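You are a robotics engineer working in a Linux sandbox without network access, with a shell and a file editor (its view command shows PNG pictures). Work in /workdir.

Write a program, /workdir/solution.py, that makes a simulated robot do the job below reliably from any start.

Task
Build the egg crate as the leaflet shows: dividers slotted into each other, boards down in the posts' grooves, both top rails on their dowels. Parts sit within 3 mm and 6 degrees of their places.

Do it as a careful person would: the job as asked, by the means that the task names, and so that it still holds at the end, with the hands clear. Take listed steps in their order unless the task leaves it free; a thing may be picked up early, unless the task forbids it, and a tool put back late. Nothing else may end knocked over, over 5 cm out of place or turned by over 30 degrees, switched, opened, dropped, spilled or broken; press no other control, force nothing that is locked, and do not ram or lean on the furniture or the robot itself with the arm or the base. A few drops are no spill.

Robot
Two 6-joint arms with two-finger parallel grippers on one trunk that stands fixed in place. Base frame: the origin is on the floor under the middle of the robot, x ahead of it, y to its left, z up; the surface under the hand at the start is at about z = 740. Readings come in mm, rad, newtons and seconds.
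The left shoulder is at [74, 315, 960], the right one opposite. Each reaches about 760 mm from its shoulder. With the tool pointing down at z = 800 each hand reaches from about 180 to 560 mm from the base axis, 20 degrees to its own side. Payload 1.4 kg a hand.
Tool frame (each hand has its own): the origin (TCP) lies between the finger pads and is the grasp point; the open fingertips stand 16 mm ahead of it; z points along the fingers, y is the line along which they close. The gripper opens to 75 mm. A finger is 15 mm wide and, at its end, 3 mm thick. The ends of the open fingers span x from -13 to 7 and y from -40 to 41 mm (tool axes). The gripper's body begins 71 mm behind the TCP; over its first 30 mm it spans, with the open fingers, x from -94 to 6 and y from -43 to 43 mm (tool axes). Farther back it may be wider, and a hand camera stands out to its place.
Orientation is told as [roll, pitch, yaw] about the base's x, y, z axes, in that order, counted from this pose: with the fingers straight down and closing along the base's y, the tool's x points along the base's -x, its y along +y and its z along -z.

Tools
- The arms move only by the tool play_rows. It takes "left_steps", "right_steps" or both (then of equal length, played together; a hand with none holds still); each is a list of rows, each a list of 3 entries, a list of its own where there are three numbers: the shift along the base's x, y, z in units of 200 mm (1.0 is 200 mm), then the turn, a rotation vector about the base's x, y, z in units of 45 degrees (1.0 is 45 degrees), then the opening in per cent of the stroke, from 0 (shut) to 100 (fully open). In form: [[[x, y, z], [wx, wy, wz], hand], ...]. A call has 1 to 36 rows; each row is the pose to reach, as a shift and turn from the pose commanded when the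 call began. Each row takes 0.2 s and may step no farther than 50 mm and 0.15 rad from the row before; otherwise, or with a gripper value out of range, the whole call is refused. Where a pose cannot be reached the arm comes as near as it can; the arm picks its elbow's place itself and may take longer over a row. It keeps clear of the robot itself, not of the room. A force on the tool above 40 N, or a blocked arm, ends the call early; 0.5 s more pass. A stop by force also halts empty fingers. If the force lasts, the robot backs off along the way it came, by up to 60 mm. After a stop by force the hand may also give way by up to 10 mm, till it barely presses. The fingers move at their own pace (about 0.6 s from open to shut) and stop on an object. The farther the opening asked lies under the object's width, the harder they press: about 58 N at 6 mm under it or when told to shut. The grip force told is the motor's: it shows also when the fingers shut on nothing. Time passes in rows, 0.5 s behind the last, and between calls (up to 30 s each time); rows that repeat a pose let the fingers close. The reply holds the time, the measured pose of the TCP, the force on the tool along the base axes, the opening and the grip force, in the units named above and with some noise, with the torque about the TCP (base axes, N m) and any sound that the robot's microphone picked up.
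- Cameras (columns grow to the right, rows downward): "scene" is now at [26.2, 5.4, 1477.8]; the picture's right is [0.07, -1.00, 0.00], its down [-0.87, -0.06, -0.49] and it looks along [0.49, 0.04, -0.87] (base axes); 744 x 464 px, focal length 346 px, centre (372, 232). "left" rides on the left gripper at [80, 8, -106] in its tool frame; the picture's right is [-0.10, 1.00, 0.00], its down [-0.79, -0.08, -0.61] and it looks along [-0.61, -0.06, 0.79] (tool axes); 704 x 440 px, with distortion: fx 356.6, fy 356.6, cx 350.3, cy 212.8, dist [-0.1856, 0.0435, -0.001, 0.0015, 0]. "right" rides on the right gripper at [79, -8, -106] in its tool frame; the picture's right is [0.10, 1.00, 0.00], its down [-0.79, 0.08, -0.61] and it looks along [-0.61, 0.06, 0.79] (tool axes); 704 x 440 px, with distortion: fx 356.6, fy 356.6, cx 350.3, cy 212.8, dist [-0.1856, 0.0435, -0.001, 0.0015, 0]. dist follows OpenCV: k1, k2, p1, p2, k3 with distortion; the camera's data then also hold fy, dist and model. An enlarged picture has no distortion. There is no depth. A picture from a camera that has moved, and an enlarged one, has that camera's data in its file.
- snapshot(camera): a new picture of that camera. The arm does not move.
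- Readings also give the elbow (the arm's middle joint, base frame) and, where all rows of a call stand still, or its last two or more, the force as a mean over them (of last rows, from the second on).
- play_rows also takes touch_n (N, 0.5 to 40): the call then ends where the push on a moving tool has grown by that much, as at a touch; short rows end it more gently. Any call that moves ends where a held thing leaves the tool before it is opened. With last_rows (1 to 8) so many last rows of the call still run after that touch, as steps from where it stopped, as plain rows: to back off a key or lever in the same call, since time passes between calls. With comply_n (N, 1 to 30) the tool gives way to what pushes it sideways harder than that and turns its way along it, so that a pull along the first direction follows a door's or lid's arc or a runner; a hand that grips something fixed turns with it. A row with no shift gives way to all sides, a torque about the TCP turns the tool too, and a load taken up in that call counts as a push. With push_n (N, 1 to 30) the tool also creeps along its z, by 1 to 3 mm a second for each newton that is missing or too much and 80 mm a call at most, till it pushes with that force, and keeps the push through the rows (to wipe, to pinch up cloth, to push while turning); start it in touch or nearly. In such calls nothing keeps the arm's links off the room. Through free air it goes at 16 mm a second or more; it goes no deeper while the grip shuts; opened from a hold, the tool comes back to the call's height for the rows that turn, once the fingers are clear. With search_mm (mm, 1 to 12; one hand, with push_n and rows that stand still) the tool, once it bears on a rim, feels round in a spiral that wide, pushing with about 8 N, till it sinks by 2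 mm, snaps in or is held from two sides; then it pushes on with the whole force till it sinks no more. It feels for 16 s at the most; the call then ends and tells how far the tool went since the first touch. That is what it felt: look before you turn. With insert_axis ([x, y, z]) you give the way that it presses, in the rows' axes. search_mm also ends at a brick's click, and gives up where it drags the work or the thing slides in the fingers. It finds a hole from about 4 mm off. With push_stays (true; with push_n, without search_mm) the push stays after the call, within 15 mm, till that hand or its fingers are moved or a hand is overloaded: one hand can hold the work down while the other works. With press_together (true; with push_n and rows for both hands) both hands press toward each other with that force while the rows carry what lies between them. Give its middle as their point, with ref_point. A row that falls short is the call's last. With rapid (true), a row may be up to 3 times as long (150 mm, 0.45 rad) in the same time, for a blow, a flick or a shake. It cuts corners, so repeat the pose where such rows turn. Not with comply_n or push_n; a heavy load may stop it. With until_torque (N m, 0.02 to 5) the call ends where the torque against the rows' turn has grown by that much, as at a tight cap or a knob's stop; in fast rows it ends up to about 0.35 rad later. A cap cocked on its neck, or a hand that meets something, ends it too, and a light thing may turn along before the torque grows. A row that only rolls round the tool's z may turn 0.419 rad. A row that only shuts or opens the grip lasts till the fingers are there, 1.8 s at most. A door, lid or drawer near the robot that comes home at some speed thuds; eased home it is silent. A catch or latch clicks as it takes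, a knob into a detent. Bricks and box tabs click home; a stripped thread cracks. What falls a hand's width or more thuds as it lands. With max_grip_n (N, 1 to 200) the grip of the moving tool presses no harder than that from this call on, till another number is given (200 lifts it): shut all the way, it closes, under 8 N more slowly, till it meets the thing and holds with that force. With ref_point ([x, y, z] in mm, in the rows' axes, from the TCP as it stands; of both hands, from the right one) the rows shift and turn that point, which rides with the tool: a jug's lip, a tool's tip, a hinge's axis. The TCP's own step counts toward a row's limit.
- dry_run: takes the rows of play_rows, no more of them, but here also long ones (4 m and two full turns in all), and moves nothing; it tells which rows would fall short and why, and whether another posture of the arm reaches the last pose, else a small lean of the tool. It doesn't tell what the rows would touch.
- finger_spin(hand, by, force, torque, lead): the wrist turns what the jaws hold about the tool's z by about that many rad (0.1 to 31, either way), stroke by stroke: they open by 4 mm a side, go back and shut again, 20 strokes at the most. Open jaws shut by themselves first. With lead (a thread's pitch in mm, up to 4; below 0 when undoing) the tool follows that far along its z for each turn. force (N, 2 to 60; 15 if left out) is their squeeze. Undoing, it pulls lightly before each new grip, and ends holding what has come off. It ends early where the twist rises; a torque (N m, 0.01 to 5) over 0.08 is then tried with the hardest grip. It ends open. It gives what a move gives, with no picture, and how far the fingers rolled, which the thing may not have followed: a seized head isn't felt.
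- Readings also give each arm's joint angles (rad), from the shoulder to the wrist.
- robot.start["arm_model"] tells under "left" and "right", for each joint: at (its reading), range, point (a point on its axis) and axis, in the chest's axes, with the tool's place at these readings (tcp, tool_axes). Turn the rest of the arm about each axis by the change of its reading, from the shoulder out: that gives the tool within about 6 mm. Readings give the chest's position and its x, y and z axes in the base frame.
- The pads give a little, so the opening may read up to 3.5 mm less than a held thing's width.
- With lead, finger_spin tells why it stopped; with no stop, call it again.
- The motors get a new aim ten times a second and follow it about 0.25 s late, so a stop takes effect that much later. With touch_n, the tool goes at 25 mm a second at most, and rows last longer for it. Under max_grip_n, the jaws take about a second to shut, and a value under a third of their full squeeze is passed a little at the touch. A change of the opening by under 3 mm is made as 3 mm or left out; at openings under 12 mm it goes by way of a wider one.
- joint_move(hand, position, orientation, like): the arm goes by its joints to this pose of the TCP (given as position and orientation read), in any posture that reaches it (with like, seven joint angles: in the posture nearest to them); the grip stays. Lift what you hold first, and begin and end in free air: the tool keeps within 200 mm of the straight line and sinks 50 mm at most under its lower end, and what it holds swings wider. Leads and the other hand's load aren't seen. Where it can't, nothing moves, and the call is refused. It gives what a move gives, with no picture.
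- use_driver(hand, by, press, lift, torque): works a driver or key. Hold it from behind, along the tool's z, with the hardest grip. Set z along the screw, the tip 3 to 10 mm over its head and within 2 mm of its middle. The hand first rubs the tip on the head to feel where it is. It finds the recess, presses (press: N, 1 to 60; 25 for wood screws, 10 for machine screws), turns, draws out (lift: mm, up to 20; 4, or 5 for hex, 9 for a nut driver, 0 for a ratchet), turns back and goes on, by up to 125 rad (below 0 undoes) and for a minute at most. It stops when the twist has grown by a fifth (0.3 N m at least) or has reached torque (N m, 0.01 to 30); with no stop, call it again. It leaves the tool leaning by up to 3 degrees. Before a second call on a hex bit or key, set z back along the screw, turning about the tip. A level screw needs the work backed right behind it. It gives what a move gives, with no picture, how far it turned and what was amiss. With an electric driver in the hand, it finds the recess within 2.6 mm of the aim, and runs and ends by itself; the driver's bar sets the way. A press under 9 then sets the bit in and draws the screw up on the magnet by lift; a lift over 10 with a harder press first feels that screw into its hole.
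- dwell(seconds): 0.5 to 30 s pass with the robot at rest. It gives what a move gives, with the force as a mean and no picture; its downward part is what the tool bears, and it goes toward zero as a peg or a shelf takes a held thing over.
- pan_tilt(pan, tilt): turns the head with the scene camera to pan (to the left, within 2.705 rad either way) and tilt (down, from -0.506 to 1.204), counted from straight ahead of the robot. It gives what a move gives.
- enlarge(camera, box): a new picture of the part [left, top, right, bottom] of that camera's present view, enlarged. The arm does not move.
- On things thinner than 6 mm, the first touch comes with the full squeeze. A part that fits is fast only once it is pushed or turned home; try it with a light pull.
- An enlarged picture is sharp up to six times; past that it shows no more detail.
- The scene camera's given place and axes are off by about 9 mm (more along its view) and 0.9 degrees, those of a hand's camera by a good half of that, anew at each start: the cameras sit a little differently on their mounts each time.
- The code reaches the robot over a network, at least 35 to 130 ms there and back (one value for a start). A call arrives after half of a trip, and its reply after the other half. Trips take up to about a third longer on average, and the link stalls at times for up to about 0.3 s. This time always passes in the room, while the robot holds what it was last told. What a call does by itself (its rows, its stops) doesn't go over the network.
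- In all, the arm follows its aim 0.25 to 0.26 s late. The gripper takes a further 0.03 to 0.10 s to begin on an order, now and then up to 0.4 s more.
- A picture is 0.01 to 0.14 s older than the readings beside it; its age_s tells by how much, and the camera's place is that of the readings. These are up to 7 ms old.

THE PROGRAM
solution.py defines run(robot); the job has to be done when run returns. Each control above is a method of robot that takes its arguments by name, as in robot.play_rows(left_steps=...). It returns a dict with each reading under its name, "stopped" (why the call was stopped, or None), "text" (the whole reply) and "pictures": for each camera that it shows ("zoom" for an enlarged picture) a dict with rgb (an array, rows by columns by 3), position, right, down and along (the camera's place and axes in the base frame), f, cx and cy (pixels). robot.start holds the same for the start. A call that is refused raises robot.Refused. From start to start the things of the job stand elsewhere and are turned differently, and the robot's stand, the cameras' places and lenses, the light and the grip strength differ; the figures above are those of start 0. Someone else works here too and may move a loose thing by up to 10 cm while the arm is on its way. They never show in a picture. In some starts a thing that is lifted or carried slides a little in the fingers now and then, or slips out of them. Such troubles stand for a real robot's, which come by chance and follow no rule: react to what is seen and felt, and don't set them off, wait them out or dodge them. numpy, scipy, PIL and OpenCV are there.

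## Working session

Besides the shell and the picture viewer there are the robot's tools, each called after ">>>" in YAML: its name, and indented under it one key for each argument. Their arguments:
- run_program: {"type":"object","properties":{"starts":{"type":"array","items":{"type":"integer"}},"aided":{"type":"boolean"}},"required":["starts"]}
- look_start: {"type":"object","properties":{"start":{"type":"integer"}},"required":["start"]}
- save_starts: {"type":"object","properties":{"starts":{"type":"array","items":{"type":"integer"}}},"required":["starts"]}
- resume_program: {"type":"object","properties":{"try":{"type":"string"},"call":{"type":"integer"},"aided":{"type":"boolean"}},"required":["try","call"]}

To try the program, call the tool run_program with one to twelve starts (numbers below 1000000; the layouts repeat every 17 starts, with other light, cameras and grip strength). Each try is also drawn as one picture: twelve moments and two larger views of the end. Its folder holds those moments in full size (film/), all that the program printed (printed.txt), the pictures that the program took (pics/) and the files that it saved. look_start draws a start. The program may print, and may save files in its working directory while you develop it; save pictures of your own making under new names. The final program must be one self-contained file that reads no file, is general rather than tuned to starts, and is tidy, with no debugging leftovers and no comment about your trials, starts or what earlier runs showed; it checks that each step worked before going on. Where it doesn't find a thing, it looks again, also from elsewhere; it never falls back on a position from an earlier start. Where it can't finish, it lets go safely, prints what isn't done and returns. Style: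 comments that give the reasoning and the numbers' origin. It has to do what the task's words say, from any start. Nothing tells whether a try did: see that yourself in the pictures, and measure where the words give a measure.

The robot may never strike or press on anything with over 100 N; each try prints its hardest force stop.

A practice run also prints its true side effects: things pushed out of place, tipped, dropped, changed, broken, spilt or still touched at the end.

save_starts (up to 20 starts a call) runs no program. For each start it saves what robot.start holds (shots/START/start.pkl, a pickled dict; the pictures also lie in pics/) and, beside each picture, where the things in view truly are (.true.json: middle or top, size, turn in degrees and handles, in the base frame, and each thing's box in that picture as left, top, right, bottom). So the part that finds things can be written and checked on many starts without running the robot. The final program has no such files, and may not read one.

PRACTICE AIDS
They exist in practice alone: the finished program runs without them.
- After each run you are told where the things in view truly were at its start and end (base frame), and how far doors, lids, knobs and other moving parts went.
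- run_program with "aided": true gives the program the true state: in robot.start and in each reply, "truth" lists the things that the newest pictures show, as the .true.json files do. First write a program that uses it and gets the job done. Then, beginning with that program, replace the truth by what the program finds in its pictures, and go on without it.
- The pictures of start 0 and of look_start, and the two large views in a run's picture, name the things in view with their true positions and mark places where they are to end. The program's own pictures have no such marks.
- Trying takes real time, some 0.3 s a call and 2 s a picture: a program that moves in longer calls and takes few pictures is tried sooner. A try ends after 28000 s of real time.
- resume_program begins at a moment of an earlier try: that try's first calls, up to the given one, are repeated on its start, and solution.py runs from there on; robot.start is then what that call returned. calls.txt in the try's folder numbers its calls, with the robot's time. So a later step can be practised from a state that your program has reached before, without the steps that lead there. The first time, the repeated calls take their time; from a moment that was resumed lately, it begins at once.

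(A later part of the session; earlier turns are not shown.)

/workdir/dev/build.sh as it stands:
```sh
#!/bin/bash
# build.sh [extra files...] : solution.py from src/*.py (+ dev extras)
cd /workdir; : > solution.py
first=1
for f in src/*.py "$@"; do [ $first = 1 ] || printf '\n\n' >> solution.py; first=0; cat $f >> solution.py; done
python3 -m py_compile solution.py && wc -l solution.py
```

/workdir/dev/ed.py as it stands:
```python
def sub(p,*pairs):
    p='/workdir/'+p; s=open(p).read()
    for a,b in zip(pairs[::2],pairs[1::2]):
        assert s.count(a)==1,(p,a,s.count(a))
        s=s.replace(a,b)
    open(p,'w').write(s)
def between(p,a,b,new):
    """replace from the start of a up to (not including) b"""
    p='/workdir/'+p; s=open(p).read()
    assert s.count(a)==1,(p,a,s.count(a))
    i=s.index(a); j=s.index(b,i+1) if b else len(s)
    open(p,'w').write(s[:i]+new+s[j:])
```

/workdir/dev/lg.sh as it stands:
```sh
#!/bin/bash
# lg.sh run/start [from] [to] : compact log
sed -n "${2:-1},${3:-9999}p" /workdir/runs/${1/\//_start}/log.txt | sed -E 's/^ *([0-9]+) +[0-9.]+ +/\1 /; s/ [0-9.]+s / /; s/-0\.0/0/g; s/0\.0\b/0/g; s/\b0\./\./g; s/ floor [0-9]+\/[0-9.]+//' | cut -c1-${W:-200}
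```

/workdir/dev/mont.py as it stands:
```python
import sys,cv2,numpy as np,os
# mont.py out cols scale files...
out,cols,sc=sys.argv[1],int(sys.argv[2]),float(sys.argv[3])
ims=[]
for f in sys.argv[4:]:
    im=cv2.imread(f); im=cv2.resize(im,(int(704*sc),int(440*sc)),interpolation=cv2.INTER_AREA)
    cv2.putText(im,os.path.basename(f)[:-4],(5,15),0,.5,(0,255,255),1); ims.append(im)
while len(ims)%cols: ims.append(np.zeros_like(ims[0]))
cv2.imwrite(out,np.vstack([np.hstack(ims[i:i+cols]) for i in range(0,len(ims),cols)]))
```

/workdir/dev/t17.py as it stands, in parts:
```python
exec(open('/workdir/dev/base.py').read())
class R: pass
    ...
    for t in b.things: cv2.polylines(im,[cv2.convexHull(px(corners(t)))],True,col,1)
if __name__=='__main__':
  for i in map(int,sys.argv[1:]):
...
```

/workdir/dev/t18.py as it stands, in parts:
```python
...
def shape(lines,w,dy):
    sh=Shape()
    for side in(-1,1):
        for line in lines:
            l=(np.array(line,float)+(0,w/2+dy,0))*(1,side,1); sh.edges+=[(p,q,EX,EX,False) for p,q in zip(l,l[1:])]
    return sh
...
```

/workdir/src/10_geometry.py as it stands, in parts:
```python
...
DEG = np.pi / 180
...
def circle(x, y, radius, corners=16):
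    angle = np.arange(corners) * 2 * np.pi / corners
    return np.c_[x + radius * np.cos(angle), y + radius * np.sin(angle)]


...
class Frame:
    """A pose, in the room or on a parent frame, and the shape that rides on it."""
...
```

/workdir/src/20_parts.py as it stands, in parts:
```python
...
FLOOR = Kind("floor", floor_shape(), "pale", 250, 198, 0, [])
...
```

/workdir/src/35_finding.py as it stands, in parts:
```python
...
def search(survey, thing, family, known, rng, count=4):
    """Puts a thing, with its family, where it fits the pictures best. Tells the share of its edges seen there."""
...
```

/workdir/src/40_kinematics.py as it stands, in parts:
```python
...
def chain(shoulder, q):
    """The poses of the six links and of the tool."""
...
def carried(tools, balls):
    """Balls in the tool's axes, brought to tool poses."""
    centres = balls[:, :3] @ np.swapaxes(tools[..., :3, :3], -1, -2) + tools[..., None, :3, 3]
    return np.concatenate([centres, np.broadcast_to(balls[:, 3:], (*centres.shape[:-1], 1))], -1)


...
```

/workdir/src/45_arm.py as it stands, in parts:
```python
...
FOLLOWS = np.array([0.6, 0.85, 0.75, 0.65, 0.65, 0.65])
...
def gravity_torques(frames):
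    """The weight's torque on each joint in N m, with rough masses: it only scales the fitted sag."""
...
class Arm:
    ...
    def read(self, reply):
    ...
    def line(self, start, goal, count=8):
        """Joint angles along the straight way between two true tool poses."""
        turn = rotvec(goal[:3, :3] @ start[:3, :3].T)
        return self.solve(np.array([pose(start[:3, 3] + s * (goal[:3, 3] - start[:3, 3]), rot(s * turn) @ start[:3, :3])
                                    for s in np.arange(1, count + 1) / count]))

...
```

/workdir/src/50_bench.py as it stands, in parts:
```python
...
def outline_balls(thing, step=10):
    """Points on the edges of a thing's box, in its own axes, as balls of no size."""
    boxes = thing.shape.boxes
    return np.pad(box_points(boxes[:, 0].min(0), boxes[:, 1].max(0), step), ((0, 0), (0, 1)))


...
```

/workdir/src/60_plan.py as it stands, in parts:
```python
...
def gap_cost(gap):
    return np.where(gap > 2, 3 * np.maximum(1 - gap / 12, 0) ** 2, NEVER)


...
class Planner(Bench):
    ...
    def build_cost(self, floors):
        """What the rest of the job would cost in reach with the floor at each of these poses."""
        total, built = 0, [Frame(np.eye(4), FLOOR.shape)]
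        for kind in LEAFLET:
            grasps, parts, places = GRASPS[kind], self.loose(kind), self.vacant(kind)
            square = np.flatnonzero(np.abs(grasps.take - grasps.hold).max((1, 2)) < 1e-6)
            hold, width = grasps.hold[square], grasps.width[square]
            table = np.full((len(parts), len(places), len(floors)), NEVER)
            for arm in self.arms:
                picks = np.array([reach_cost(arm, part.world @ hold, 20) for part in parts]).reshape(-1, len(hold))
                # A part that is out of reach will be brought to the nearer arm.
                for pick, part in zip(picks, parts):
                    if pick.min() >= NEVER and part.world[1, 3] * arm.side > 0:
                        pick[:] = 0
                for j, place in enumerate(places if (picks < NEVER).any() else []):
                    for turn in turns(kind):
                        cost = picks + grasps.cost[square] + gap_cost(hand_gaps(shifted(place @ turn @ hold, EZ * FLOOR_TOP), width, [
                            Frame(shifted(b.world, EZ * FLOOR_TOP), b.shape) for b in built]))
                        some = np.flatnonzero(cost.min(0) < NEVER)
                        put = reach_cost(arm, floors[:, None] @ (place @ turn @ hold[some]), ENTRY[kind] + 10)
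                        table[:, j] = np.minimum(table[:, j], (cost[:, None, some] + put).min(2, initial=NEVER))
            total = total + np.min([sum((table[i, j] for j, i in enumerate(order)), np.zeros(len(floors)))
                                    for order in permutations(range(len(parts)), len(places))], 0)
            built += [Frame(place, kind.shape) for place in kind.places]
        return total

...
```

```bash
cd /workdir && cat > /tmp/e.py <<'EOF'
exec(open('/workdir/dev/ed.py').read())
sub('src/60_plan.py','''        total, built = 0, [Frame(np.eye(4), FLOOR.shape)]
''','''        # The fingers need about 25 mm between the crate and the trunk.
        nearest = carried(floors, outline_balls(self.floor, 1e3))[..., 0].min(1)
        total, built = gap_cost(nearest - self.trunk.shape.boxes[0, 1, 0] - 25), [Frame(np.eye(4), FLOOR.shape)]
''')
EOF
python3 /tmp/e.py; export OMP_NUM_THREADS=1; python3 dev/t17.py 15 7 | cut -c1-220;  dev/build.sh dev/hook.py
```

```text
15
  slide floor (304,22,0) left:13 w14 c0.0 (340,20,0)
  t 1.5 | long l0.3 l0.3 | cros r0.1 r0.1 r0.3 | post l0.8 l0.8 l0.3 l0.0 | side l0.4 l0.3 | end  r0.1 r0.8  HALT no move top rail
 t 8.7
7
  slide floor (373,35,-178) left:13 w14 c0.0 (340,20,-179)
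  t 1.5 | long l0.3 l0.3 | cros r0.1 r0.3 r0.1 | post l0.1 l0.1 l0.8 l0.0 | side l0.3 l0.4 | end  r0.8 r0.0   !! the right arm has no free way [ 67.19  46.34 -24.83  75.87  -3.09 -22.61]
 | top  r0.5 r4.1 t 10.1
2071 solution.py
```

>>> run_program:
  starts: [17,18,19,20,21,22,25,26]

```text
start 17: the program ran to its end; ended at 186 s after 130 calls; force stops 0; side effects: none; picture: runs/020_start17/film.png
truly, at the start (base frame, mm): egg crate floor middle [575.0, 7.0, 754.0], turned -137.0 degrees; corner post middle [679.0, 398.0, 790.0], turned 162.0 degrees; corner post middle [660.0, 343.0, 790.0], turned 72.0 degrees; corner post middle [642.0, 288.0, 790.0], turned 162.0 degrees; corner post middle [624.0, 233.0, 790.0], turned 72.0 degrees; long divider middle [355.0, 359.0, 773.0], turned -113.0 degrees; long side board middle [425.0, 330.0, 782.0], turned -113.0 degrees; end board middle [550.0, -244.0, 782.0], turned -81.0 degrees; top rail middle [376.0, -256.0, 747.0], turned -87.0 degrees; long divider middle [390.0, 345.0, 773.0], turned -113.0 degrees; long side board middle [460.0, 315.0, 782.0], turned -113.0 degrees; end board middle [587.0, -238.0, 782.0], turned -81.0 degrees; top rail middle [347.0, 20.0, 747.0], turned -68.0 degrees; cross divider middle [437.0, -262.0, 773.0], turned -81.0 degrees; cross divider middle [475.0, -256.0, 773.0], turned -81.0 degrees; cross divider middle [512.0, -250.0, 773.0], turned -81.0 degrees
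truly, at the end (base frame, mm): egg crate floor middle [479.0, 11.0, 754.0], turned 135.0 degrees; corner post middle [679.0, 398.0, 790.0], turned 162.0 degrees; corner post middle [660.0, 343.0, 790.0], turned 72.0 degrees; corner post middle [642.0, 288.0, 790.0], turned 162.0 degrees; corner post middle [624.0, 233.0, 790.0], turned 72.0 degrees; long divider middle [355.0, 359.0, 773.0], turned -113.0 degrees; long side board middle [425.0, 330.0, 782.0], turned -113.0 degrees; end board middle [550.0, -244.0, 782.0], turned -81.0 degrees; top rail middle [376.0, -256.0, 747.0], turned -87.0 degrees; long divider middle [390.0, 345.0, 773.0], turned -113.0 degrees; long side board middle [460.0, 315.0, 782.0], turned -113.0 degrees; end board middle [587.0, -238.0, 782.0], turned -81.0 degrees; top rail middle [389.0, -521.0, 747.0], turned 104.0 degrees; cross divider middle [437.0, -262.0, 773.0], turned -81.0 degrees; cross divider middle [475.0, -256.0, 773.0], turned -81.0 degrees; cross divider middle [512.0, -250.0, 773.0], turned -81.0 degrees
Stopped: the fingers did not get round the long divider

start 18: the program ran to its end; ended at 1494 s after 1451 calls; force stops 0; side effects: none; picture: runs/020_start18/film.png
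truly, at the start (base frame, mm): egg crate floor middle [464.0, 64.0, 754.0], turned -176.0 degrees; corner post middle [661.0, 332.0, 790.0], turned -179.0 degrees; corner post middle [662.0, 274.0, 790.0], turned 91.0 degrees; corner post middle [663.0, 216.0, 790.0], turned -179.0 degrees; corner post middle [664.0, 158.0, 790.0], turned 91.0 degrees; long divider middle [340.0, 406.0, 773.0], turned -99.0 degrees; long side board middle [415.0, 394.0, 782.0], turned -99.0 degrees; end board middle [568.0, -164.0, 782.0], turned -100.0 degrees; top rail middle [275.0, -157.0, 747.0], turned -90.0 degrees; long divider middle [378.0, 400.0, 773.0], turned -99.0 degrees; long side board middle [453.0, 388.0, 782.0], turned -99.0 degrees; end board middle [606.0, -170.0, 782.0], turned -100.0 degrees; top rail middle [343.0, -205.0, 747.0], turned -76.0 degrees; cross divider middle [456.0, -143.0, 773.0], turned -100.0 degrees; cross divider middle [494.0, -150.0, 773.0], turned -100.0 degrees; cross divider middle [531.0, -157.0, 773.0], turned -100.0 degrees
truly, at the end (base frame, mm): egg crate floor middle [432.0, 87.0, 754.0], turned 150.0 degrees; corner post middle [381.0, 208.0, 792.0], turned -122.0 degrees; corner post middle [483.0, -34.0, 792.0], turned 60.0 degrees; corner post middle [563.0, 102.0, 792.0], turned 150.0 degrees; corner post middle [301.0, 72.0, 792.0], turned -30.0 degrees; long divider middle [445.0, 110.0, 783.0], turned 150.0 degrees; long side board middle [472.0, 155.0, 792.0], turned 150.0 degrees; end board middle [341.0, 139.0, 792.0], turned -120.0 degrees; top rail middle [523.0, 35.0, 835.0], turned -120.0 degrees; long divider middle [419.0, 65.0, 783.0], turned 150.0 degrees; long side board middle [392.0, 19.0, 792.0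], turned 150.0 degrees; end board middle [523.0, 34.0, 792.0], turned -120.0 degrees; top rail middle [342.0, 140.0, 835.0], turned -120.0 degrees; cross divider middle [432.0, 87.0, 783.0], turned -120.0 degrees; cross divider middle [387.0, 113.0, 783.0], turned -120.0 degrees; cross divider middle [477.0, 61.0, 783.0], turned -120.0 degrees

start 19: the program ran to its end; ended at 1546 s after 1364 calls; force stops 0; side effects: none; picture: runs/020_start19/film.png
truly, at the start (base frame, mm): egg crate floor middle [577.0, 64.0, 754.0], turned 3.0 degrees; corner post middle [661.0, 496.0, 790.0], turned 167.0 degrees; corner post middle [648.0, 440.0, 790.0], turned 77.0 degrees; corner post middle [635.0, 383.0, 790.0], turned 167.0 degrees; corner post middle [622.0, 326.0, 790.0], turned 77.0 degrees; long divider middle [395.0, 266.0, 773.0], turned -52.0 degrees; long side board middle [455.0, 313.0, 782.0], turned -52.0 degrees; end board middle [524.0, -189.0, 782.0], turned -57.0 degrees; top rail middle [360.0, 76.0, 747.0], turned 69.0 degrees; long divider middle [425.0, 290.0, 773.0], turned -52.0 degrees; long side board middle [485.0, 336.0, 782.0], turned -52.0 degrees; end board middle [556.0, -168.0, 782.0], turned -57.0 degrees; top rail middle [339.0, -225.0, 747.0], turned 86.0 degrees; cross divider middle [428.0, -250.0, 773.0], turned -57.0 degrees; cross divider middle [460.0, -230.0, 773.0], turned -57.0 degrees; cross divider middle [492.0, -209.0, 773.0], turned -57.0 degrees
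truly, at the end (base frame, mm): egg crate floor middle [456.0, 50.0, 754.0], turned -14.0 degrees; corner post middle [578.0, 100.0, 792.0], turned 165.0 degrees; corner post middle [538.0, -53.0, 792.0], turned 76.0 degrees; corner post middle [375.0, 153.0, 792.0], turned -102.0 degrees; corner post middle [335.0, 0.0, 792.0], turned -15.0 degrees; long divider middle [450.0, 25.0, 783.0], turned -15.0 degrees; long side board middle [436.0, -26.0, 792.0], turned -15.0 degrees; end board middle [558.0, 23.0, 792.0], turned 75.0 degrees; top rail middle [355.0, 77.0, 835.0], turned 75.0 degrees; long divider middle [463.0, 75.0, 783.0], turned -15.0 degrees; long side board middle [476.0, 127.0, 792.0], turned -15.0 degrees; end board middle [355.0, 76.0, 792.0], turned 75.0 degrees; top rail middle [559.0, 23.0, 835.0], turned 75.0 degrees; cross divider middle [457.0, 50.0, 783.0], turned 75.0 degrees; cross divider middle [507.0, 37.0, 783.0], turned 75.0 degrees; cross divider middle [406.0, 63.0, 783.0], turned 75.0 degrees

start 20: the program ran to its end; ended at 1127 s after 1098 calls; force stops 0; side effects: crate rail0 is still touched; picture: runs/020_start20/film.png
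truly, at the start (base frame, mm): egg crate floor middle [529.0, 49.0, 754.0], turned -85.0 degrees; corner post middle [620.0, 319.0, 790.0], turned -169.0 degrees; corner post middle [632.0, 262.0, 790.0], turned 101.0 degrees; long divider middle [352.0, 315.0, 773.0], turned -67.0 degrees; long side board middle [422.0, 344.0, 782.0], turned -67.0 degrees; end board middle [544.0, -258.0, 782.0], turned -72.0 degrees; top rail middle [303.0, -23.0, 747.0], turned 79.0 degrees; long divider middle [387.0, 329.0, 773.0], turned -67.0 degrees; long side board middle [457.0, 359.0, 782.0], turned -67.0 degrees; end board middle [580.0, -247.0, 782.0], turned -72.0 degrees; top rail middle [329.0, -240.0, 747.0], turned -89.0 degrees; cross divider middle [435.0, -293.0, 773.0], turned -72.0 degrees; cross divider middle [471.0, -281.0, 773.0], turned -72.0 degrees; cross divider middle [507.0, -270.0, 773.0], turned -72.0 degrees; short slotted stand middle [405.0, 337.0, 751.0], turned -67.0 degrees; long slotted stand middle [507.0, -270.0, 751.0], turned -72.0 degrees
truly, at the end (base frame, mm): egg crate floor middle [411.0, 8.0, 754.0], turned -47.0 degrees; corner post middle [540.0, -14.0, 792.0], turned 133.0 degrees; corner post middle [281.0, 30.0, 792.0], turned -47.0 degrees; corner post middle [396.0, 138.0, 792.0], turned -136.0 degrees; corner post middle [425.0, -123.0, 792.0], turned 43.0 degrees; long divider middle [430.0, 26.0, 783.0], turned -47.0 degrees; long side board middle [467.0, 62.0, 792.0], turned -47.0 degrees; end board middle [338.0, 84.0, 792.0], turned 43.0 degrees; top rail middle [362.0, -523.0, 767.0], turned -62.0 degrees; long divider middle [392.0, -10.0, 783.0], turned -47.0 degrees; long side board middle [353.0, -46.0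, 792.0], turned -46.0 degrees; end board middle [482.0, -69.0, 792.0], turned 43.0 degrees; top rail middle [329.0, -240.0, 747.0], turned -89.0 degrees; cross divider middle [410.0, 8.0, 783.0], turned 43.0 degrees; cross divider middle [446.0, -30.0, 783.0], turned 44.0 degrees; cross divider middle [375.0, 45.0, 783.0], turned 43.0 degrees
^^^^^^^^^^^^^^^^^^^
  File "solution.py", line 2022, in g
    try: r=f(self,*a,**k)
           ~^^^^^^^^^^^^^
  File "solution.py", line 1184, in look
    hunt([view for view in views if view.camera is arm.camera], standing, screens, arm.hand, free[arm.hand],
    ~~~~^^^^^^^^^^^^^^^^^^^^^^^^^^^^^^^^^^^^^^^^^^^^^^^^^^^^^^^^^^^^^^^^^^^^^^^^^^^^^^^^^^^^^^^^^^^^^^^^^^^^
         self.rng)
         ^^^^^^^^^
  File "solution.py", line 556, in hunt
    m = Marks(view, bodies, screens, pitch=10)
  File "solution.py", line 416, in __init__
    rows, self.owner = np.concatenate(rows), np.concatenate(owner)
                       ~~~~~~~~~~~~~~^^^^^^
ValueError: need at least one array to concatenate

start 21: the program ran to its end; ended at 183 s after 136 calls; force stops 0; side effects: none; picture: runs/020_start21/film.png
truly, at the start (base frame, mm): egg crate floor middle [451.0, -65.0, 754.0], turned 9.0 degrees; corner post middle [530.0, 286.0, 790.0], turned -150.0 degrees; corner post middle [559.0, 236.0, 790.0], turned 120.0 degrees; corner post middle [588.0, 185.0, 790.0], turned -150.0 degrees; corner post middle [617.0, 135.0, 790.0], turned 120.0 degrees; long divider middle [295.0, 298.0, 773.0], turned -87.0 degrees; long side board middle [371.0, 301.0, 782.0], turned -87.0 degrees; end board middle [498.0, -374.0, 782.0], turned -115.0 degrees; top rail middle [231.0, -287.0, 747.0], turned -102.0 degrees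; long divider middle [333.0, 300.0, 773.0], turned -87.0 degrees; long side board middle [409.0, 303.0, 782.0], turned -87.0 degrees; end board middle [533.0, -390.0, 782.0], turned -115.0 degrees; top rail middle [307.0, -321.0, 747.0], turned -94.0 degrees; cross divider middle [395.0, -327.0, 773.0], turned -115.0 degrees; cross divider middle [429.0, -343.0, 773.0], turned -115.0 degrees; cross divider middle [464.0, -358.0, 773.0], turned -115.0 degrees
truly, at the end (base frame, mm): egg crate floor middle [347.0, 3.0, 754.0], turned 0.0 degrees; corner post middle [530.0, 286.0, 790.0], turned -150.0 degrees; corner post middle [559.0, 236.0, 790.0], turned 120.0 degrees; corner post middle [588.0, 185.0, 790.0], turned -150.0 degrees; corner post middle [617.0, 135.0, 790.0], turned 120.0 degrees; long divider middle [347.0, -23.0, 783.0], turned 0.0 degrees; long side board middle [371.0, 301.0, 782.0], turned -87.0 degrees; end board middle [498.0, -374.0, 782.0], turned -115.0 degrees; top rail middle [231.0, -287.0, 747.0], turned -102.0 degrees; long divider middle [323.0, 305.0, 764.0], turned -76.0 degrees; long side board middle [409.0, 303.0, 782.0], turned -87.0 degrees; end board middle [533.0, -390.0, 782.0], turned -115.0 degrees; top rail middle [307.0, -321.0, 747.0], turned -94.0 degrees; cross divider middle [395.0, -327.0, 773.0], turned -115.0 degrees; cross divider middle [429.0, -343.0, 773.0], turned -115.0 degrees; cross divider middle [464.0, -358.0, 773.0], turned -115.0 degrees
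The left arm stopped: stopped in row 6 (left hand): the held thing left the tool; the commanded pose is now the measured one
Stopped: the left arm met something on its way

start 22: the program ran to its end; ended at 1579 s after 1500 calls; force stops 0; side effects: none; picture: runs/020_start22/film.png
truly, at the start (base frame, mm): egg crate floor middle [555.0, 31.0, 754.0], turned 174.0 degrees; corner post middle [619.0, 408.0, 790.0], turned 149.0 degrees; corner post middle [589.0, 358.0, 790.0], turned 59.0 degrees; corner post middle [560.0, 308.0, 790.0], turned 149.0 degrees; corner post middle [530.0, 258.0, 790.0], turned 59.0 degrees; long divider middle [335.0, 344.0, 773.0], turned -99.0 degrees; long side board middle [410.0, 332.0, 782.0], turned -99.0 degrees; end board middle [545.0, -238.0, 782.0], turned -83.0 degrees; top rail middle [332.0, 22.0, 747.0], turned -58.0 degrees; long divider middle [373.0, 338.0, 773.0], turned -99.0 degrees; long side board middle [448.0, 326.0, 782.0], turned -99.0 degrees; end board middle [583.0, -233.0, 782.0], turned -83.0 degrees; top rail middle [312.0, -299.0, 747.0], turned 130.0 degrees; cross divider middle [432.0, -252.0, 773.0], turned -83.0 degrees; cross divider middle [470.0, -248.0, 773.0], turned -83.0 degrees; cross divider middle [507.0, -243.0, 773.0], turned -83.0 degrees
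truly, at the end (base frame, mm): egg crate floor middle [425.0, 22.0, 754.0], turned 136.0 degrees; corner post middle [556.0, 6.0, 792.0], turned 136.0 degrees; corner post middle [446.0, -108.0, 792.0], turned 46.0 degrees; corner post middle [404.0, 152.0, 792.0], turned -133.0 degrees; corner post middle [294.0, 38.0, 792.0], turned -44.0 degrees; long divider middle [408.0, 3.0, 783.0], turned 136.0 degrees; long side board middle [370.0, -34.0, 792.0], turned 136.0 degrees; end board middle [349.0, 95.0, 792.0], turned 46.0 degrees; top rail middle [349.0, 95.0, 835.0], turned -134.0 degrees; long divider middle [444.0, 41.0, 783.0], turned 136.0 degrees; long side board middle [480.0, 80.0, 792.0], turned 136.0 degrees; end board middle [501.0, -51.0, 792.0], turned -134.0 degrees; top rail middle [502.0, -50.0, 835.0], turned -134.0 degrees; cross divider middle [425.0, 22.0, 783.0], turned -134.0 degrees; cross divider middle [463.0, -14.0, 783.0], turned 46.0 degrees; cross divider middle [388.0, 58.0, 783.0], turned 46.0 degrees

start 25: the program ran to its end; ended at 1542 s after 1385 calls; force stops 0; side effects: none; picture: runs/020_start25/film.png
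truly, at the start (base frame, mm): egg crate floor middle [493.0, 45.0, 754.0], turned 11.0 degrees; corner post middle [541.0, 399.0, 790.0], turned -168.0 degrees; corner post middle [566.0, 286.0, 790.0], turned -168.0 degrees; corner post middle [578.0, 229.0, 790.0], turned 102.0 degrees; long divider middle [350.0, 370.0, 773.0], turned -91.0 degrees; long side board middle [426.0, 369.0, 782.0], turned -91.0 degrees; end board middle [546.0, -320.0, 782.0], turned -90.0 degrees; top rail middle [353.0, -292.0, 747.0], turned -86.0 degrees; long divider middle [388.0, 369.0, 773.0], turned -91.0 degrees; long side board middle [464.0, 369.0, 782.0], turned -91.0 degrees; end board middle [584.0, -319.0, 782.0], turned -90.0 degrees; top rail middle [540.0, -132.0, 747.0], turned 3.0 degrees; cross divider middle [432.0, -320.0, 773.0], turned -90.0 degrees; cross divider middle [470.0, -320.0, 773.0], turned -90.0 degrees; cross divider middle [508.0, -320.0, 773.0], turned -90.0 degrees; short slotted stand middle [407.0, 369.0, 751.0], turned -91.0 degrees
truly, at the end (base frame, mm): egg crate floor middle [426.0, 9.0, 754.0], turned -46.0 degrees; corner post middle [411.0, 140.0, 792.0], turned -136.0 degrees; corner post middle [296.0, 31.0, 792.0], turned -47.0 degrees; corner post middle [555.0, -12.0, 792.0], turned 133.0 degrees; corner post middle [441.0, -121.0, 792.0], turned 44.0 degrees; long divider middle [407.0, -8.0, 783.0], turned 134.0 degrees; long side board middle [368.0, -45.0, 792.0], turned 133.0 degrees; end board middle [354.0, 85.0, 792.0], turned 43.0 degrees; top rail middle [353.0, 85.0, 835.0], turned 43.0 degrees; long divider middle [445.0, 27.0, 783.0], turned 134.0 degrees; long side board middle [483.0, 64.0, 792.0],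 turned 133.0 degrees; end board middle [497.0, -67.0, 792.0], turned -136.0 degrees; top rail middle [498.0, -67.0, 835.0], turned 44.0 degrees; cross divider middle [426.0, 9.0, 783.0], turned -137.0 degrees; cross divider middle [390.0, 47.0, 783.0], turned 44.0 degrees; cross divider middle [461.0, -28.0, 783.0], turned 43.0 degrees

start 26: the program ran to its end; ended at 133 s after 80 calls; force stops 0; side effects: crate rail1 is still touched; picture: runs/020_start26/film.png
truly, at the start (base frame, mm): egg crate floor middle [536.0, 161.0, 754.0], turned -176.0 degrees; corner post middle [525.0, 501.0, 790.0], turned -169.0 degrees; corner post middle [537.0, 445.0, 790.0], turned 101.0 degrees; corner post middle [548.0, 388.0, 790.0], turned -169.0 degrees; corner post middle [559.0, 331.0, 790.0], turned 101.0 degrees; long divider middle [271.0, 418.0, 773.0], turned -111.0 degrees; long side board middle [342.0, 392.0, 782.0], turned -111.0 degrees; end board middle [431.0, -206.0, 782.0], turned -74.0 degrees; top rail middle [336.0, 115.0, 747.0], turned -85.0 degrees; long divider middle [306.0, 405.0, 773.0], turned -111.0 degrees; long side board middle [377.0, 379.0, 782.0], turned -111.0 degrees; end board middle [468.0, -195.0, 782.0], turned -74.0 degrees; top rail middle [458.0, -44.0, 747.0], turned -15.0 degrees; cross divider middle [321.0, -237.0, 773.0], turned -74.0 degrees; cross divider middle [358.0, -227.0, 773.0], turned -74.0 degrees; cross divider middle [394.0, -216.0, 773.0], turned -74.0 degrees
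truly, at the end (base frame, mm): egg crate floor middle [536.0, 161.0, 754.0], turned -176.0 degrees; corner post middle [525.0, 501.0, 790.0], turned -169.0 degrees; corner post middle [537.0, 445.0, 790.0], turned 101.0 degrees; corner post middle [548.0, 388.0, 790.0], turned -169.0 degrees; corner post middle [559.0, 331.0, 790.0], turned 101.0 degrees; long divider middle [271.0, 418.0, 773.0], turned -111.0 degrees; long side board middle [342.0, 392.0, 782.0], turned -111.0 degrees; end board middle [431.0, -206.0, 782.0], turned -74.0 degrees; top rail middle [463.0, 596.0, 747.0], turned 30.0 degrees; long divider middle [306.0, 405.0, 773.0], turned -111.0 degrees; long side board middle [377.0, 379.0, 782.0], turned -111.0 degrees; end board middle [468.0, -195.0, 782.0], turned -74.0 degrees; top rail middle [433.0, -570.0, 760.0], turned -45.0 degrees; cross divider middle [321.0, -237.0, 773.0], turned -74.0 degrees; cross divider middle [358.0, -227.0, 773.0], turned -74.0 degrees; cross divider middle [394.0, -216.0, 773.0], turned -74.0 degrees
^^^^^^^^^^^^^^^^^^^
  File "solution.py", line 2022, in g
    try: r=f(self,*a,**k)
           ~^^^^^^^^^^^^^
  File "solution.py", line 1184, in look
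    hunt([view for view in views if view.camera is arm.camera], standing, screens, arm.hand, free[arm.hand],
    ~~~~^^^^^^^^^^^^^^^^^^^^^^^^^^^^^^^^^^^^^^^^^^^^^^^^^^^^^^^^^^^^^^^^^^^^^^^^^^^^^^^^^^^^^^^^^^^^^^^^^^^^
         self.rng)
         ^^^^^^^^^
  File "solution.py", line 556, in hunt
    m = Marks(view, bodies, screens, pitch=10)
  File "solution.py", line 416, in __init__
    rows, self.owner = np.concatenate(rows), np.concatenate(owner)
                       ~~~~~~~~~~~~~~^^^^^^
ValueError: need at least one array to concatenate
```

```bash
cd /workdir; dev/lg.sh 020/17 | tail -14 | cut -c1-200; dev/lg.sh 020/21 | tail -9 | cut -c1-250; ls runs/020_start21/film; python3 dev/mont.py dev/a.png 2 0.9 runs/020_start21/film/11* runs/020_start17/film/11*; for s in 17 18 19 20 21 22 25 26; do echo $s $(grep -c RETREAT runs/020_start$s/log.txt) $(grep END runs/020_start$s/log.txt); done
```

```text
110 watch right
114 look#29 759/.69 1063/.89 hand[-.2 -.9 -.7 .3 0 -.2][-.2 -.5 .1] @[485.2 22.9 -44.5] z1011.4
114 pick long divider
114 grip left long divider 
119 look#30 1141/.78 313/.73 hand[2.1 -2.8 .5 .3 .1 -.2] long  206/.68[.1 -.4 0 .6 0 -.1]
120 settle [2.6 1.1 .5 -.4 .3 .5] 0 pulses -> .75 [2.6 1.1 .5 -.4 .3 .5]
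122 look#31 1143/.75 343/.75 hand[0 .1 .4 0 .1 0] long  211/.71[.3 -.1 0 -1.0 0 .1]
124 settle [2.8 2.3 1.2 -.4 .5 .5] 1 pulses -> .29 [-.6 -.3 -.7 .2 -.2 -.1]
126 seek moved long divider [.6 .7 .2 .9 -.2 0]
126 look#32 966/.73 354/.79 hand[.1 -.7 -.8 .1 0 .1] long  148/.70[.9 .9 .5 1.8 -.3 -.1]
130 settle [-.7 -1.6 -.6 -1.5 -.5 .5] 4 pulses -> 5.20 [1.6 3.9 1.0 -1.8 1.2 .3]
130 grip RAISED Halt the fingers did not get round the long divider
130 pick RAISED Halt the fingers did not get round the long divider
130 END real 197 s
left_orientation: [021, 0, -1.546]
left_ft_force: [0, -.6, -2.5]
left_wrist_torque: [02, 02, .01]
left_gripper_width: 0
left_finger_force: 40
left_joint angles: [.068, .072, 0, 2.086, 1.007, 1.569, -1.48]
left_elbow: [99.0, 297
136 insert RAISED Halt the left arm met something on its way
136 END real 209 s
00_0s.png
01_12s.png
02_30s.png
03_43s.png
04_61s.png
05_73s.png
06_94s.png
07_108s.png
08_128s.png
09_143s.png
10_172s.png
11_183s.png
17 0 130 186.1 END real 197 s
18 2 1451 1493.8 END real 2198 s
19 1 1364 1546.4 END real 2181 s
20 0 1098 1126.9 END real 1643 s
21 0 136 183.1 END real 209 s
22 2 1500 1579.2 END real 2208 s
25 0 1385 1542.0 END real 2108 s
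26 0 80 132.8 END real 121 s
```

View /workdir/dev/a.png

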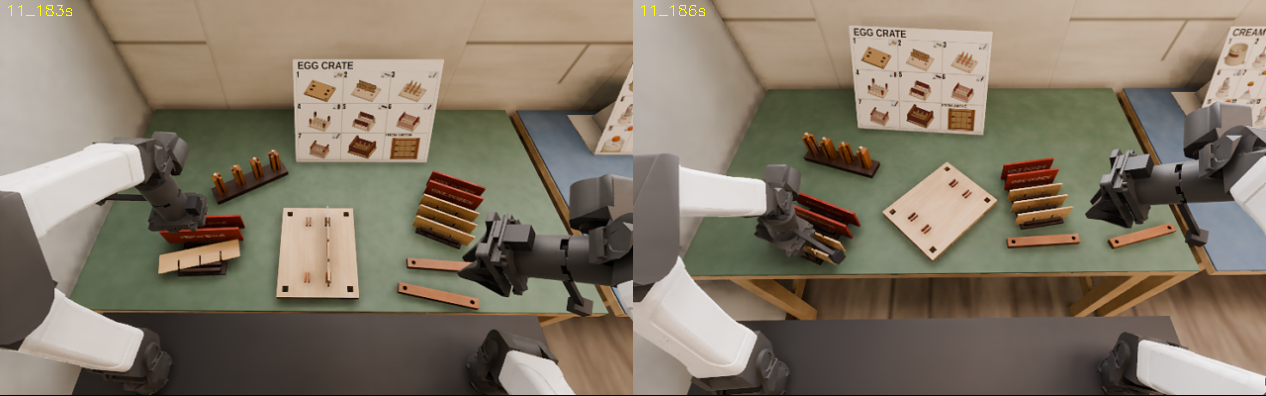

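```bash
cd /workdir && cat > dev/slips.py <<'EOF'
import re,glob,sys,numpy as np
for f in sorted(sum([glob.glob(f'/workdir/runs/{r}_start*/log.txt') for r in sys.argv[1:]],[])):
    held=False; out=''; n=0; k=0
    for l in open(f):
        if 'gripped' in l: held=True; k=0
        if 'let_go' in l: held=False
        if ' pick ' in l and 'RAISED' not in l: n+=1
        if 'left the tool' in l: out+=f' p{n}:LOST@{l.split()[0]}'
        m=re.search(r'look#(\d+).*? ([a-z][a-z ]{4}|post) \d+/[\d.]+\[([^\]]*)\]',l)
        if m and held:
            k+=1
            v=np.array(m[3].split(),float)
            if len(v)==6 and (np.abs(v[:3]).max()>3.5 or np.abs(v[3:]).max()>3): out+=f' p{n}/{k}#{m[1]} {m[2].strip()}{v.round().astype(int).tolist()}'.replace(', ',' ')
        m=re.search(r'look#(\d+).*? ([a-z][a-z ]{4}) \d+/[\d.]+\[([^\]]*)\]',l)
        if m and not held:
            v=np.array(m[3].split(),float)
            if np.abs(v[:2]).max()>6: out+=f' MOVED#{m[1]} {m[2]}{v.round().tolist()}'
    print(f[14:-8],n,out)
EOF
python3 dev/slips.py 017 018 020; dev/lg.sh 020/21 | grep -B7 STOPPED | cut -c1-200; sed -n 125,137p runs/020_start21/calls.txt | tr '\n' ';'; for s in 18 19 22; do python3 dev/ev.py 020/$s | grep -B1 RETREAT | cut -c1-750; done
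```

```text
017_start15 12 
017_start7 3  p2/1#23 long[2 0 -11 0 0 0] p3/2#39 cross[1 0 -4 0 -1 0]
018_start0 13  p2/1#32 long[3 0 -2 0 -3 0] p9/2#126 post[4 0 -2 0 -3 0] p11/2#148 side[4 0 -1 0 -3 0] p11/3#149 side[7 0 -2 0 -6 0] p11/4#150 side[8 0 -2 0 -7 0] p12/2#165 side[3 0 -4 0 -3 0] p12/3#166 side[6 -1 -2 -1 -6 0] p13/8#185 end b[-4 0 0 0 3 0] p13/9#186 end b[-21 0 3 0 19 0]
018_start11 6  p3/2#47 long[-2 0 -4 0 4 0]
018_start6 17  p4/1#46 long[0 0 4 1 1 0]
018_start7 12  p2/1#25 long[-2 0 4 0 0 0] p12/6#169 end b[-6 0 0 0 6 0] p12/8#171 end b[-4 0 0 0 4 0] p12/11#174 end b[-9 0 -1 0 9 0]
020_start17 2 
020_start18 15 
020_start19 16 
020_start20 15 
020_start21 2 
020_start22 17 
020_start25 17  p11/2#144 side[3 0 -4 0 -3 0]
020_start26 2 
126 look#28 1053/.79 594/.60 hand[.1 .1 -.2 0 0 0] long  299/.83[.1 -.3 .1 -.3 0 0]
128 settle [.8 -2.7 2.5 .5 .1 -.2] 1 pulses -> .14 [.2 .2 .2 -.3 -.1 .1]
130 look#29 956/.75 510/.61 hand[.3 0 -.4 0 0 0] long  294/.82[0 -.3 0 -.3 -.1 0]
130 settle [.6 .3 -.3 -.5 0 .2] 0 pulses -> .49 [.6 .3 -.3 -.5 0 .2]
131 gripped 3.0 cost .3 q [-3.9 18.2 41.4 31.3 -.1 84.6]
135 look#30 947/.79 567/.56 hand[.2 0 0 0 0 0] long  186/.85[.4 .3 -.6 .5 -.3 .2] short 1103/.65[0 -.1 0]
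135 insert long divider [0 26.0]
136 STOPPED play_rows clock: 183.1
125 169.8 s snapshot;126 169.9 s enlarge;127 172.5 s play_rows;128 173.7 s play_rows;129 173.8 s snapshot;130 174.0 s enlarge;131 175.9 s play_rows;132 178.0 s play_rows;133 180.2 s play_rows;134 180.3 s snapshot;135 180.5 s enlarge;136 183.1 s play_rows;1295 pick top rail: 23.0 cost 0.5 |I #220[.1 .3 28.7 .1 -.8 .1] <6p 12.07> #221[4.3 -.3 15.0 0 -.7 0] <12p 2.79> #222[-2.0 .3 16.7 -.2 .1 0]
  !1356 RETREAT {post [-.2 -.3 .7 -1.7 1.0 .2]} #223[3.7 0 15.5 -.4 -1.3 -.3] #224[6.8 1.9 23.6 .1 -1.1 -.7] #225[-6.4 -.3 22.5 -.5 1.6 0]
  !1382 RETREAT #226[-.7 .4 20.7 -.3 .3 -.1] {top rail [2.1 0 -.5 -.1 -.2 0]} #227[5.1 1.1 24.4 -.1 -1.3 -.3] #228[-3.0 -.7 19.5 -.6 1.0 -.1] <6p 5.34> #229[2.4 -.1 12.4 -.4 -.2 0] <8p 0.45> #230[.2 .6 16.1 -.4 .3 -.3] <6p 0.81> #231[-.2 -.2 16.2 -.6 .3 0] v v #232[1.3 -.3 9.5 -.7 -.4 0] #233[-.3 1.1 .1 -.3 0 -.2] |L #234[-.2 .6 .1 .1 0 -.1] #235[0 .7 .1 .4 0 -.1]
1072 pick end board: 5.1 cost 1.6 {hand [-.9 -1.1 0 -.6 .5 0]} |I #197[-6.2 6.7 86.0 2.2 2.9 -1.0] <8p 6.21> #198[-2.9 3.7 79.7 .8 .9 -.2]
  !1115 RETREAT #199[2.1 -.2 94.1 0 1.6 .5] #200[-2.4 1.2 93.1 .8 1.1 .2] #201[.6 -.4 87.0 -.1 -.2 .1] v #202[-.7 1.3 75.4 .3 .2 .1] <12p 1.20> #203[.5 1.1 77.2 0 1.3 .1] #204[-.3 -.4 76.9 -.3 1.5 0] v v #205[-2.0 1.4 66.3 .4 2.2 0] #206[.4 -1.5 71.3 .1 2.1 .3] #207[1.0 -.3 69.6 .5 2.1 .2] v #208[-.2 1.0 62.3 1.1 2.5 .2] #209[-1.2 .4 .6 .3 .3 0] |L #210[-.1 -.6 .1 -.7 0 0] #211[-.2 -.7 0 -.7 0 0]
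1033 pick end board: {hand [-.1 0 -.3 0 .1 0]} {hand [0 0 -.4 0 .1 0]} 5.1 cost 0.5 {hand [.2 -.2 1.1 -.1 -.2 0]} |I #201[.7 -.6 96.7 -.6 -.1 -.2] #202[-.2 .2 86.3 .1 .2 .1] v v v #203[.8 -.3 76.9 -.1 -.3 .2] <12p 2.35> #204[-2.8 -.2 77.8 -.1 1.4 .2] <12p 1.81> #205[-2.5 .3 75.4 0 1.7 .2] <12p 0.96> #206[-2.5 .1 76.6 -.1 2.0 .1] v #207[-.8 -.4 70.6 -.3 1.3 0] #208[-2.3 -.1 76.5 .1 2.7 .1] v #209[-.2 -.7 68.6 -.2 1.7 0] #210[-.7 0 70.7 .2 2.3 .5] v #211[1.1 -1.4 57.1 0 1.9 .6] #212[-1.5 .1 1.7 -.2 .5 -.2] #213[-2.6 .2 1.7 -.2 .6 -.2] #214[-3.7 .1 1.3 -.2 1.0 -.2]
  !1160 RETREAT #215[5.5 -1.6 84.0 -.8 -1.4 -.3] #216[4.6 -.9 92.4 -.6 -1.3 -.1] #217[-.3 -.7 87.2 -.3 .3 .1] v #218[1.0 -1.2 80.3 -.6 -.4 .1] <12p 2.35> #219[-2.2 -.4 76.8 -.3 .7 .4] <12p 3.11> #220[-1.1 .6 75.0 -.3 1.4 .3] <12p 3.01>
  !1228 RETREAT #221[3.9 -1.2 90.6 -1.0 .4 -.1] #222[.6 .9 103.0 -.3 0 -.3] #223[-1.1 -.2 87.2 -.1 .4 .1] v #224[1.6 -1.1 75.4 -.5 -1.0 .2] <12p 3.05> #225[-1.5 3.1 75.5 -.4 .9 .1] <12p 1.74> #226[-3.2 -1.2 76.6 -1.2 1.8 .4] <12p 1.50> #227[-3.0 .2 77.8 -.7 2.3 .1] v #228[-1.2 -.4 70.8 -1.0 1.5 .1] #229[-1.5 -.9 76.0 -.5 2.7 .2] #230[-1.6 -.5 76.2 -.4 2.7 .1] v #231[-.1 -1.0 70.4 -.6 2.0 .1] <12p 1.12> #232[-.5 -.3 69.9 -.4 2.1 .3] v #233[.9 -.7 64.3 -.6 1.5 .3] {end board [.3 .1 -.3 .1 -.3 0]} #234[-.4 .8 1.9 -.1 0 0] {end board [-1.0 .1 -.2 .2 -.2 .1]} #235[-.9 1.0 .7 .3 -.2 .2] |L #236[0 .7 0 .2 0 -.1] #237[.2 .4 .1 0 0 -.1]
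```

```bash
cd /workdir && cat > dev/p1.py <<'EOF'
exec(open('/workdir/dev/base.py').read())
D=[]
for f in sorted(glob.glob('runs/020_start*/pulses.txt')):
    d=np.loadtxt(f).reshape(-1,28); D.append(np.c_[np.full(len(d),int(f.split('start')[1].split('/')[0])),d])
D=np.vstack(D); st,call,side,sw,held=D[:,:5].T; q,ch,bk,got=D[:,5:11],D[:,11:17],D[:,17:23],D[:,23:29]
size=(bk+np.abs(ch)/FOLLOWS)*(ch!=0)
if __name__=='__main__':
  print(len(D))
  for j in range(6):
    u=ch[:,j]!=0; e=(got-ch)[:,j]
    print('j',j+1,'used',u.sum(),'|ch| med %.2f'%np.median(abs(ch[u,j])),'err pct',np.percentile(e[u]*np.sign(ch[u,j]),[2,10,50,90,98]),'unused',np.percentile(e[~u],[.5,5,50,95,99.5]))
  def show(s,a,b):
    for i in np.flatnonzero((st==s)&(call>=a)&(call<=b)): print(int(call[i]),'ch',ch[i].round(2),'size',size[i].round(1),'got',got[i].round(2))
    print('q',q[i])
  np.set_printoptions(formatter={'float':lambda x:('%.2f'%x).replace('0.','.',1) if abs(x)<1 and x else '%.1f'%x if x else '0'})
  show(17,127,130); show(18,1330,1338)
EOF
export OMP_NUM_THREADS=1; python3 dev/p1.py
```

```text
1816
j 1 used 97 |ch| med 0.11 err pct [-0.1  -0.07  0.04  0.16  0.3 ] unused [-0.15 -0.09 -0.    0.09  0.17]
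j 2 used 1142 |ch| med 0.23 err pct [-0.36 -0.24 -0.05  0.32  0.66] unused [-0.16 -0.09  0.    0.09  0.13]
j 3 used 433 |ch| med 0.21 err pct [-0.46 -0.27 -0.01  0.48  0.86] unused [-0.27 -0.16  0.    0.17  0.4 ]
j 4 used 954 |ch| med 0.23 err pct [-0.37 -0.23 -0.01  0.32  0.56] unused [-0.37 -0.18  0.    0.16  0.27]
j 5 used 743 |ch| med 0.17 err pct [-0.24 -0.14  0.01  0.2   0.3 ] unused [-0.15 -0.1   0.    0.1   0.16]
j 6 used 817 |ch| med 0.16 err pct [-0.22 -0.12  0.02  0.19  0.32] unused [-0.15 -0.09 -0.    0.09  0.15]
127 ch [.55 0 0 .24 -.76 0] size [1.6 0 0 1.6 2.4 0] got [.65 .01 -.06 .44 -.91 -.05]
128 ch [.28 0 0 0 -.35 0] size [1.1 0 0 0 1.7 0] got [.20 -.02 0 -.02 -.27 .08]
129 ch [.34 0 0 -.14 -.40 .44] size [1.3 0 0 1.5 1.8 1.7] got [.50 -.05 -.02 .01 -.50 .62]
130 ch [0 0 .15 -.35 -.19 .11] size [0 0 1.3 2.0 1.4 1.1] got [.03 .07 .63 -.24 -.06 .18]
q [3.3 12.8 46.3 19.3 19.8 -64.6]
1330 ch [0 -.29 0 -.07 0 0] size [0 2.8 0 1.4 0 0] got [-.02 .03 -.05 .02 .01 -.02]
1331 ch [0 -.30 0 -.04 0 .04] size [0 3.0 0 1.5 0 .70] got [.07 0 -.66 .02 -.10 .08]
1332 ch [0 0 0 .55 0 0] size [0 0 0 2.4 0 0] got [.03 .04 -.07 1.9 -.01 -.09]
1337 ch [0 .35 0 -.12 0 .14] size [0 1.8 0 1.7 0 .80] got [-.01 .86 .06 -.06 -.05 .06]
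1338 ch [0 -.50 0 -.11 0 .17] size [0 3.3 0 1.7 0 1.0] got [.06 .04 -.33 -.05 .08 .01]
q [55.7 44.7 -18.3 38.3 1.6 -4.2]
```

```bash
cd /workdir && cat > dev/p2.py <<'EOF'
__name__='x'; exec(open('/workdir/dev/p1.py').read())
from scipy.optimize import least_squares
tau=np.array(gravity_torques(chain(np.eye(4),q*DEG)))
im=np.full((2*330,3*420,3),255,np.uint8)
for k,j in enumerate((1,2,3)):
    u=(ch[:,j]!=0); s=np.sign(ch[:,j]); t=tau[:,j]; lo,hi=np.percentile(t[u],[3,97]); print('j',j+1,'tau',lo,hi)
    for r,sg in enumerate((1,-1)):
        for i in np.flatnonzero(u&(s==sg)):
            c=np.clip((t[i]-lo)/(hi-lo),0,1); cv2.circle(im,(int(k*420+size[i,j]*100),int(r*330+280-got[i,j]*sg*150)),2,(255*(1-c),0,255*c) if not sw[i] else (255*(1-c),180,255*c),-1)
        cv2.line(im,(k*420,r*330+280),(k*420+400,r*330+280),(0,0,0)); cv2.putText(im,f'j{j+1} {sg}',(k*420+5,r*330+20),0,.6,(0,0,0))
        for x in range(5): cv2.line(im,(k*420+100*x,r*330+275),(k*420+100*x,r*330+285),(0,0,0))
cv2.imwrite('dev/a.png',im)
arm=st*2+(side>0); ids=np.unique(arm); ai=np.searchsorted(ids,arm)
for j in range(6):
    u=(ch[:,j]!=0); s=np.sign(ch[u,j]); t=tau[u,j]; y=got[u,j]*s; z=size[u,j]; a=ai[u]; n=len(ids)
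    oth=np.sign(ch[u])*s[:,None]; oth[:,j]=0
    def f(p,mode):
        b=p[1]+p[7:7+n][a]+s*p[7+n:7+2*n][a]+(p[2]*abs(t)+p[3]*t*s+p[4]*s if mode else 0)
        if mode>1: b=b+oth@p[7+2*n:]
        return p[0]*np.logaddexp(0,(z-b)/.08)*.08
    for mode in (0,1,2):
        r=least_squares(lambda p:np.r_[f(p,mode)-y,.15*p[7:],.01*p[2:7]],np.r_[.7,1.2,np.zeros(5+2*n+6)],loss='soft_l1',f_scale=.15)
        e=f(r.x,mode)-y; print('j',j+1,mode,'now %.3f fit %.3f'%(np.mean(abs(y-abs(ch[u,j]))),np.mean(abs(e))),r.x[:5],'arm sd',r.x[7:7+n].std().round(2),r.x[7+n:7+2*n].std().round(2),r.x[-6:] if mode>1 else '')
EOF
export OMP_NUM_THREADS=1; python3 dev/p2.py
```

```text
j 2 tau 7.244726251313202 12.362065294483237
j 3 tau 4.709242636155533 5.864665406742365
j 4 tau -0.010838310519401623 1.0344185496104845
j 1 0 now 0.082 fit 0.051 [0.85 0.7  0.   0.   0.  ] arm sd 0.06 0.07 
j 1 1 now 0.082 fit 0.051 [0.85 0.7  0.   0.   0.03] arm sd 0.05 0.07 
j 1 2 now 0.082 fit 0.047 [ 0.82  0.67 -0.   -0.    0.06] arm sd 0.05 0.05 [ 0.    0.02 -0.04  0.07  0.01 -0.01]
j 2 0 now 0.179 fit 0.172 [ 1.02  2.05 -0.   -0.    0.  ] arm sd 0.18 0.28 
j 2 1 now 0.179 fit 0.132 [ 1.01  0.19  0.19 -0.05  0.09] arm sd 0.05 0.05 
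j 2 2 now 0.179 fit 0.130 [ 1.01  0.22  0.18 -0.05  0.06] arm sd 0.05 0.05 [ 0.02 -0.   -0.1  -0.    0.03 -0.01]
j 3 0 now 0.235 fit 0.209 [ 0.77  1.13  0.   -0.   -0.  ] arm sd 0.18 0.17 
j 3 1 now 0.235 fit 0.207 [ 0.78 -0.02  0.22 -0.1   0.22] arm sd 0.13 0.14 
j 3 2 now 0.235 fit 0.202 [ 0.77  0.3   0.15 -0.12  0.33] arm sd 0.14 0.14 [-0.02 -0.08 -0.    0.03  0.06  0.11]
j 4 0 now 0.177 fit 0.164 [ 0.76  1.47  0.   -0.   -0.  ] arm sd 0.13 0.17 
j 4 1 now 0.177 fit 0.161 [ 0.78  1.4   0.14 -0.22 -0.06] arm sd 0.13 0.15 
j 4 2 now 0.177 fit 0.160 [ 0.78  1.39  0.14 -0.23 -0.05] arm sd 0.13 0.15 [-0.04  0.02 -0.06 -0.   -0.01  0.  ]
j 5 0 now 0.107 fit 0.096 [ 0.74  1.26 -0.    0.   -0.  ] arm sd 0.11 0.05 
j 5 1 now 0.107 fit 0.094 [ 0.74  1.28 -0.32 -0.21  0.  ] arm sd 0.11 0.05 
j 5 2 now 0.107 fit 0.094 [ 0.74  1.28 -0.32 -0.21  0.  ] arm sd 0.11 0.05 [ 0.01  0.01  0.   -0.    0.   -0.02]
j 6 0 now 0.100 fit 0.090 [0.73 0.91 0.   0.   0.  ] arm sd 0.11 0.06 
j 6 1 now 0.100 fit 0.090 [ 0.73  0.91  2.4  -1.9   0.01] arm sd 0.11 0.06 
j 6 2 now 0.100 fit 0.090 [ 0.73  0.91  1.94 -1.47  0.01] arm sd 0.11 0.05 [ 0.02 -0.   -0.    0.01  0.01  0.  ]
```

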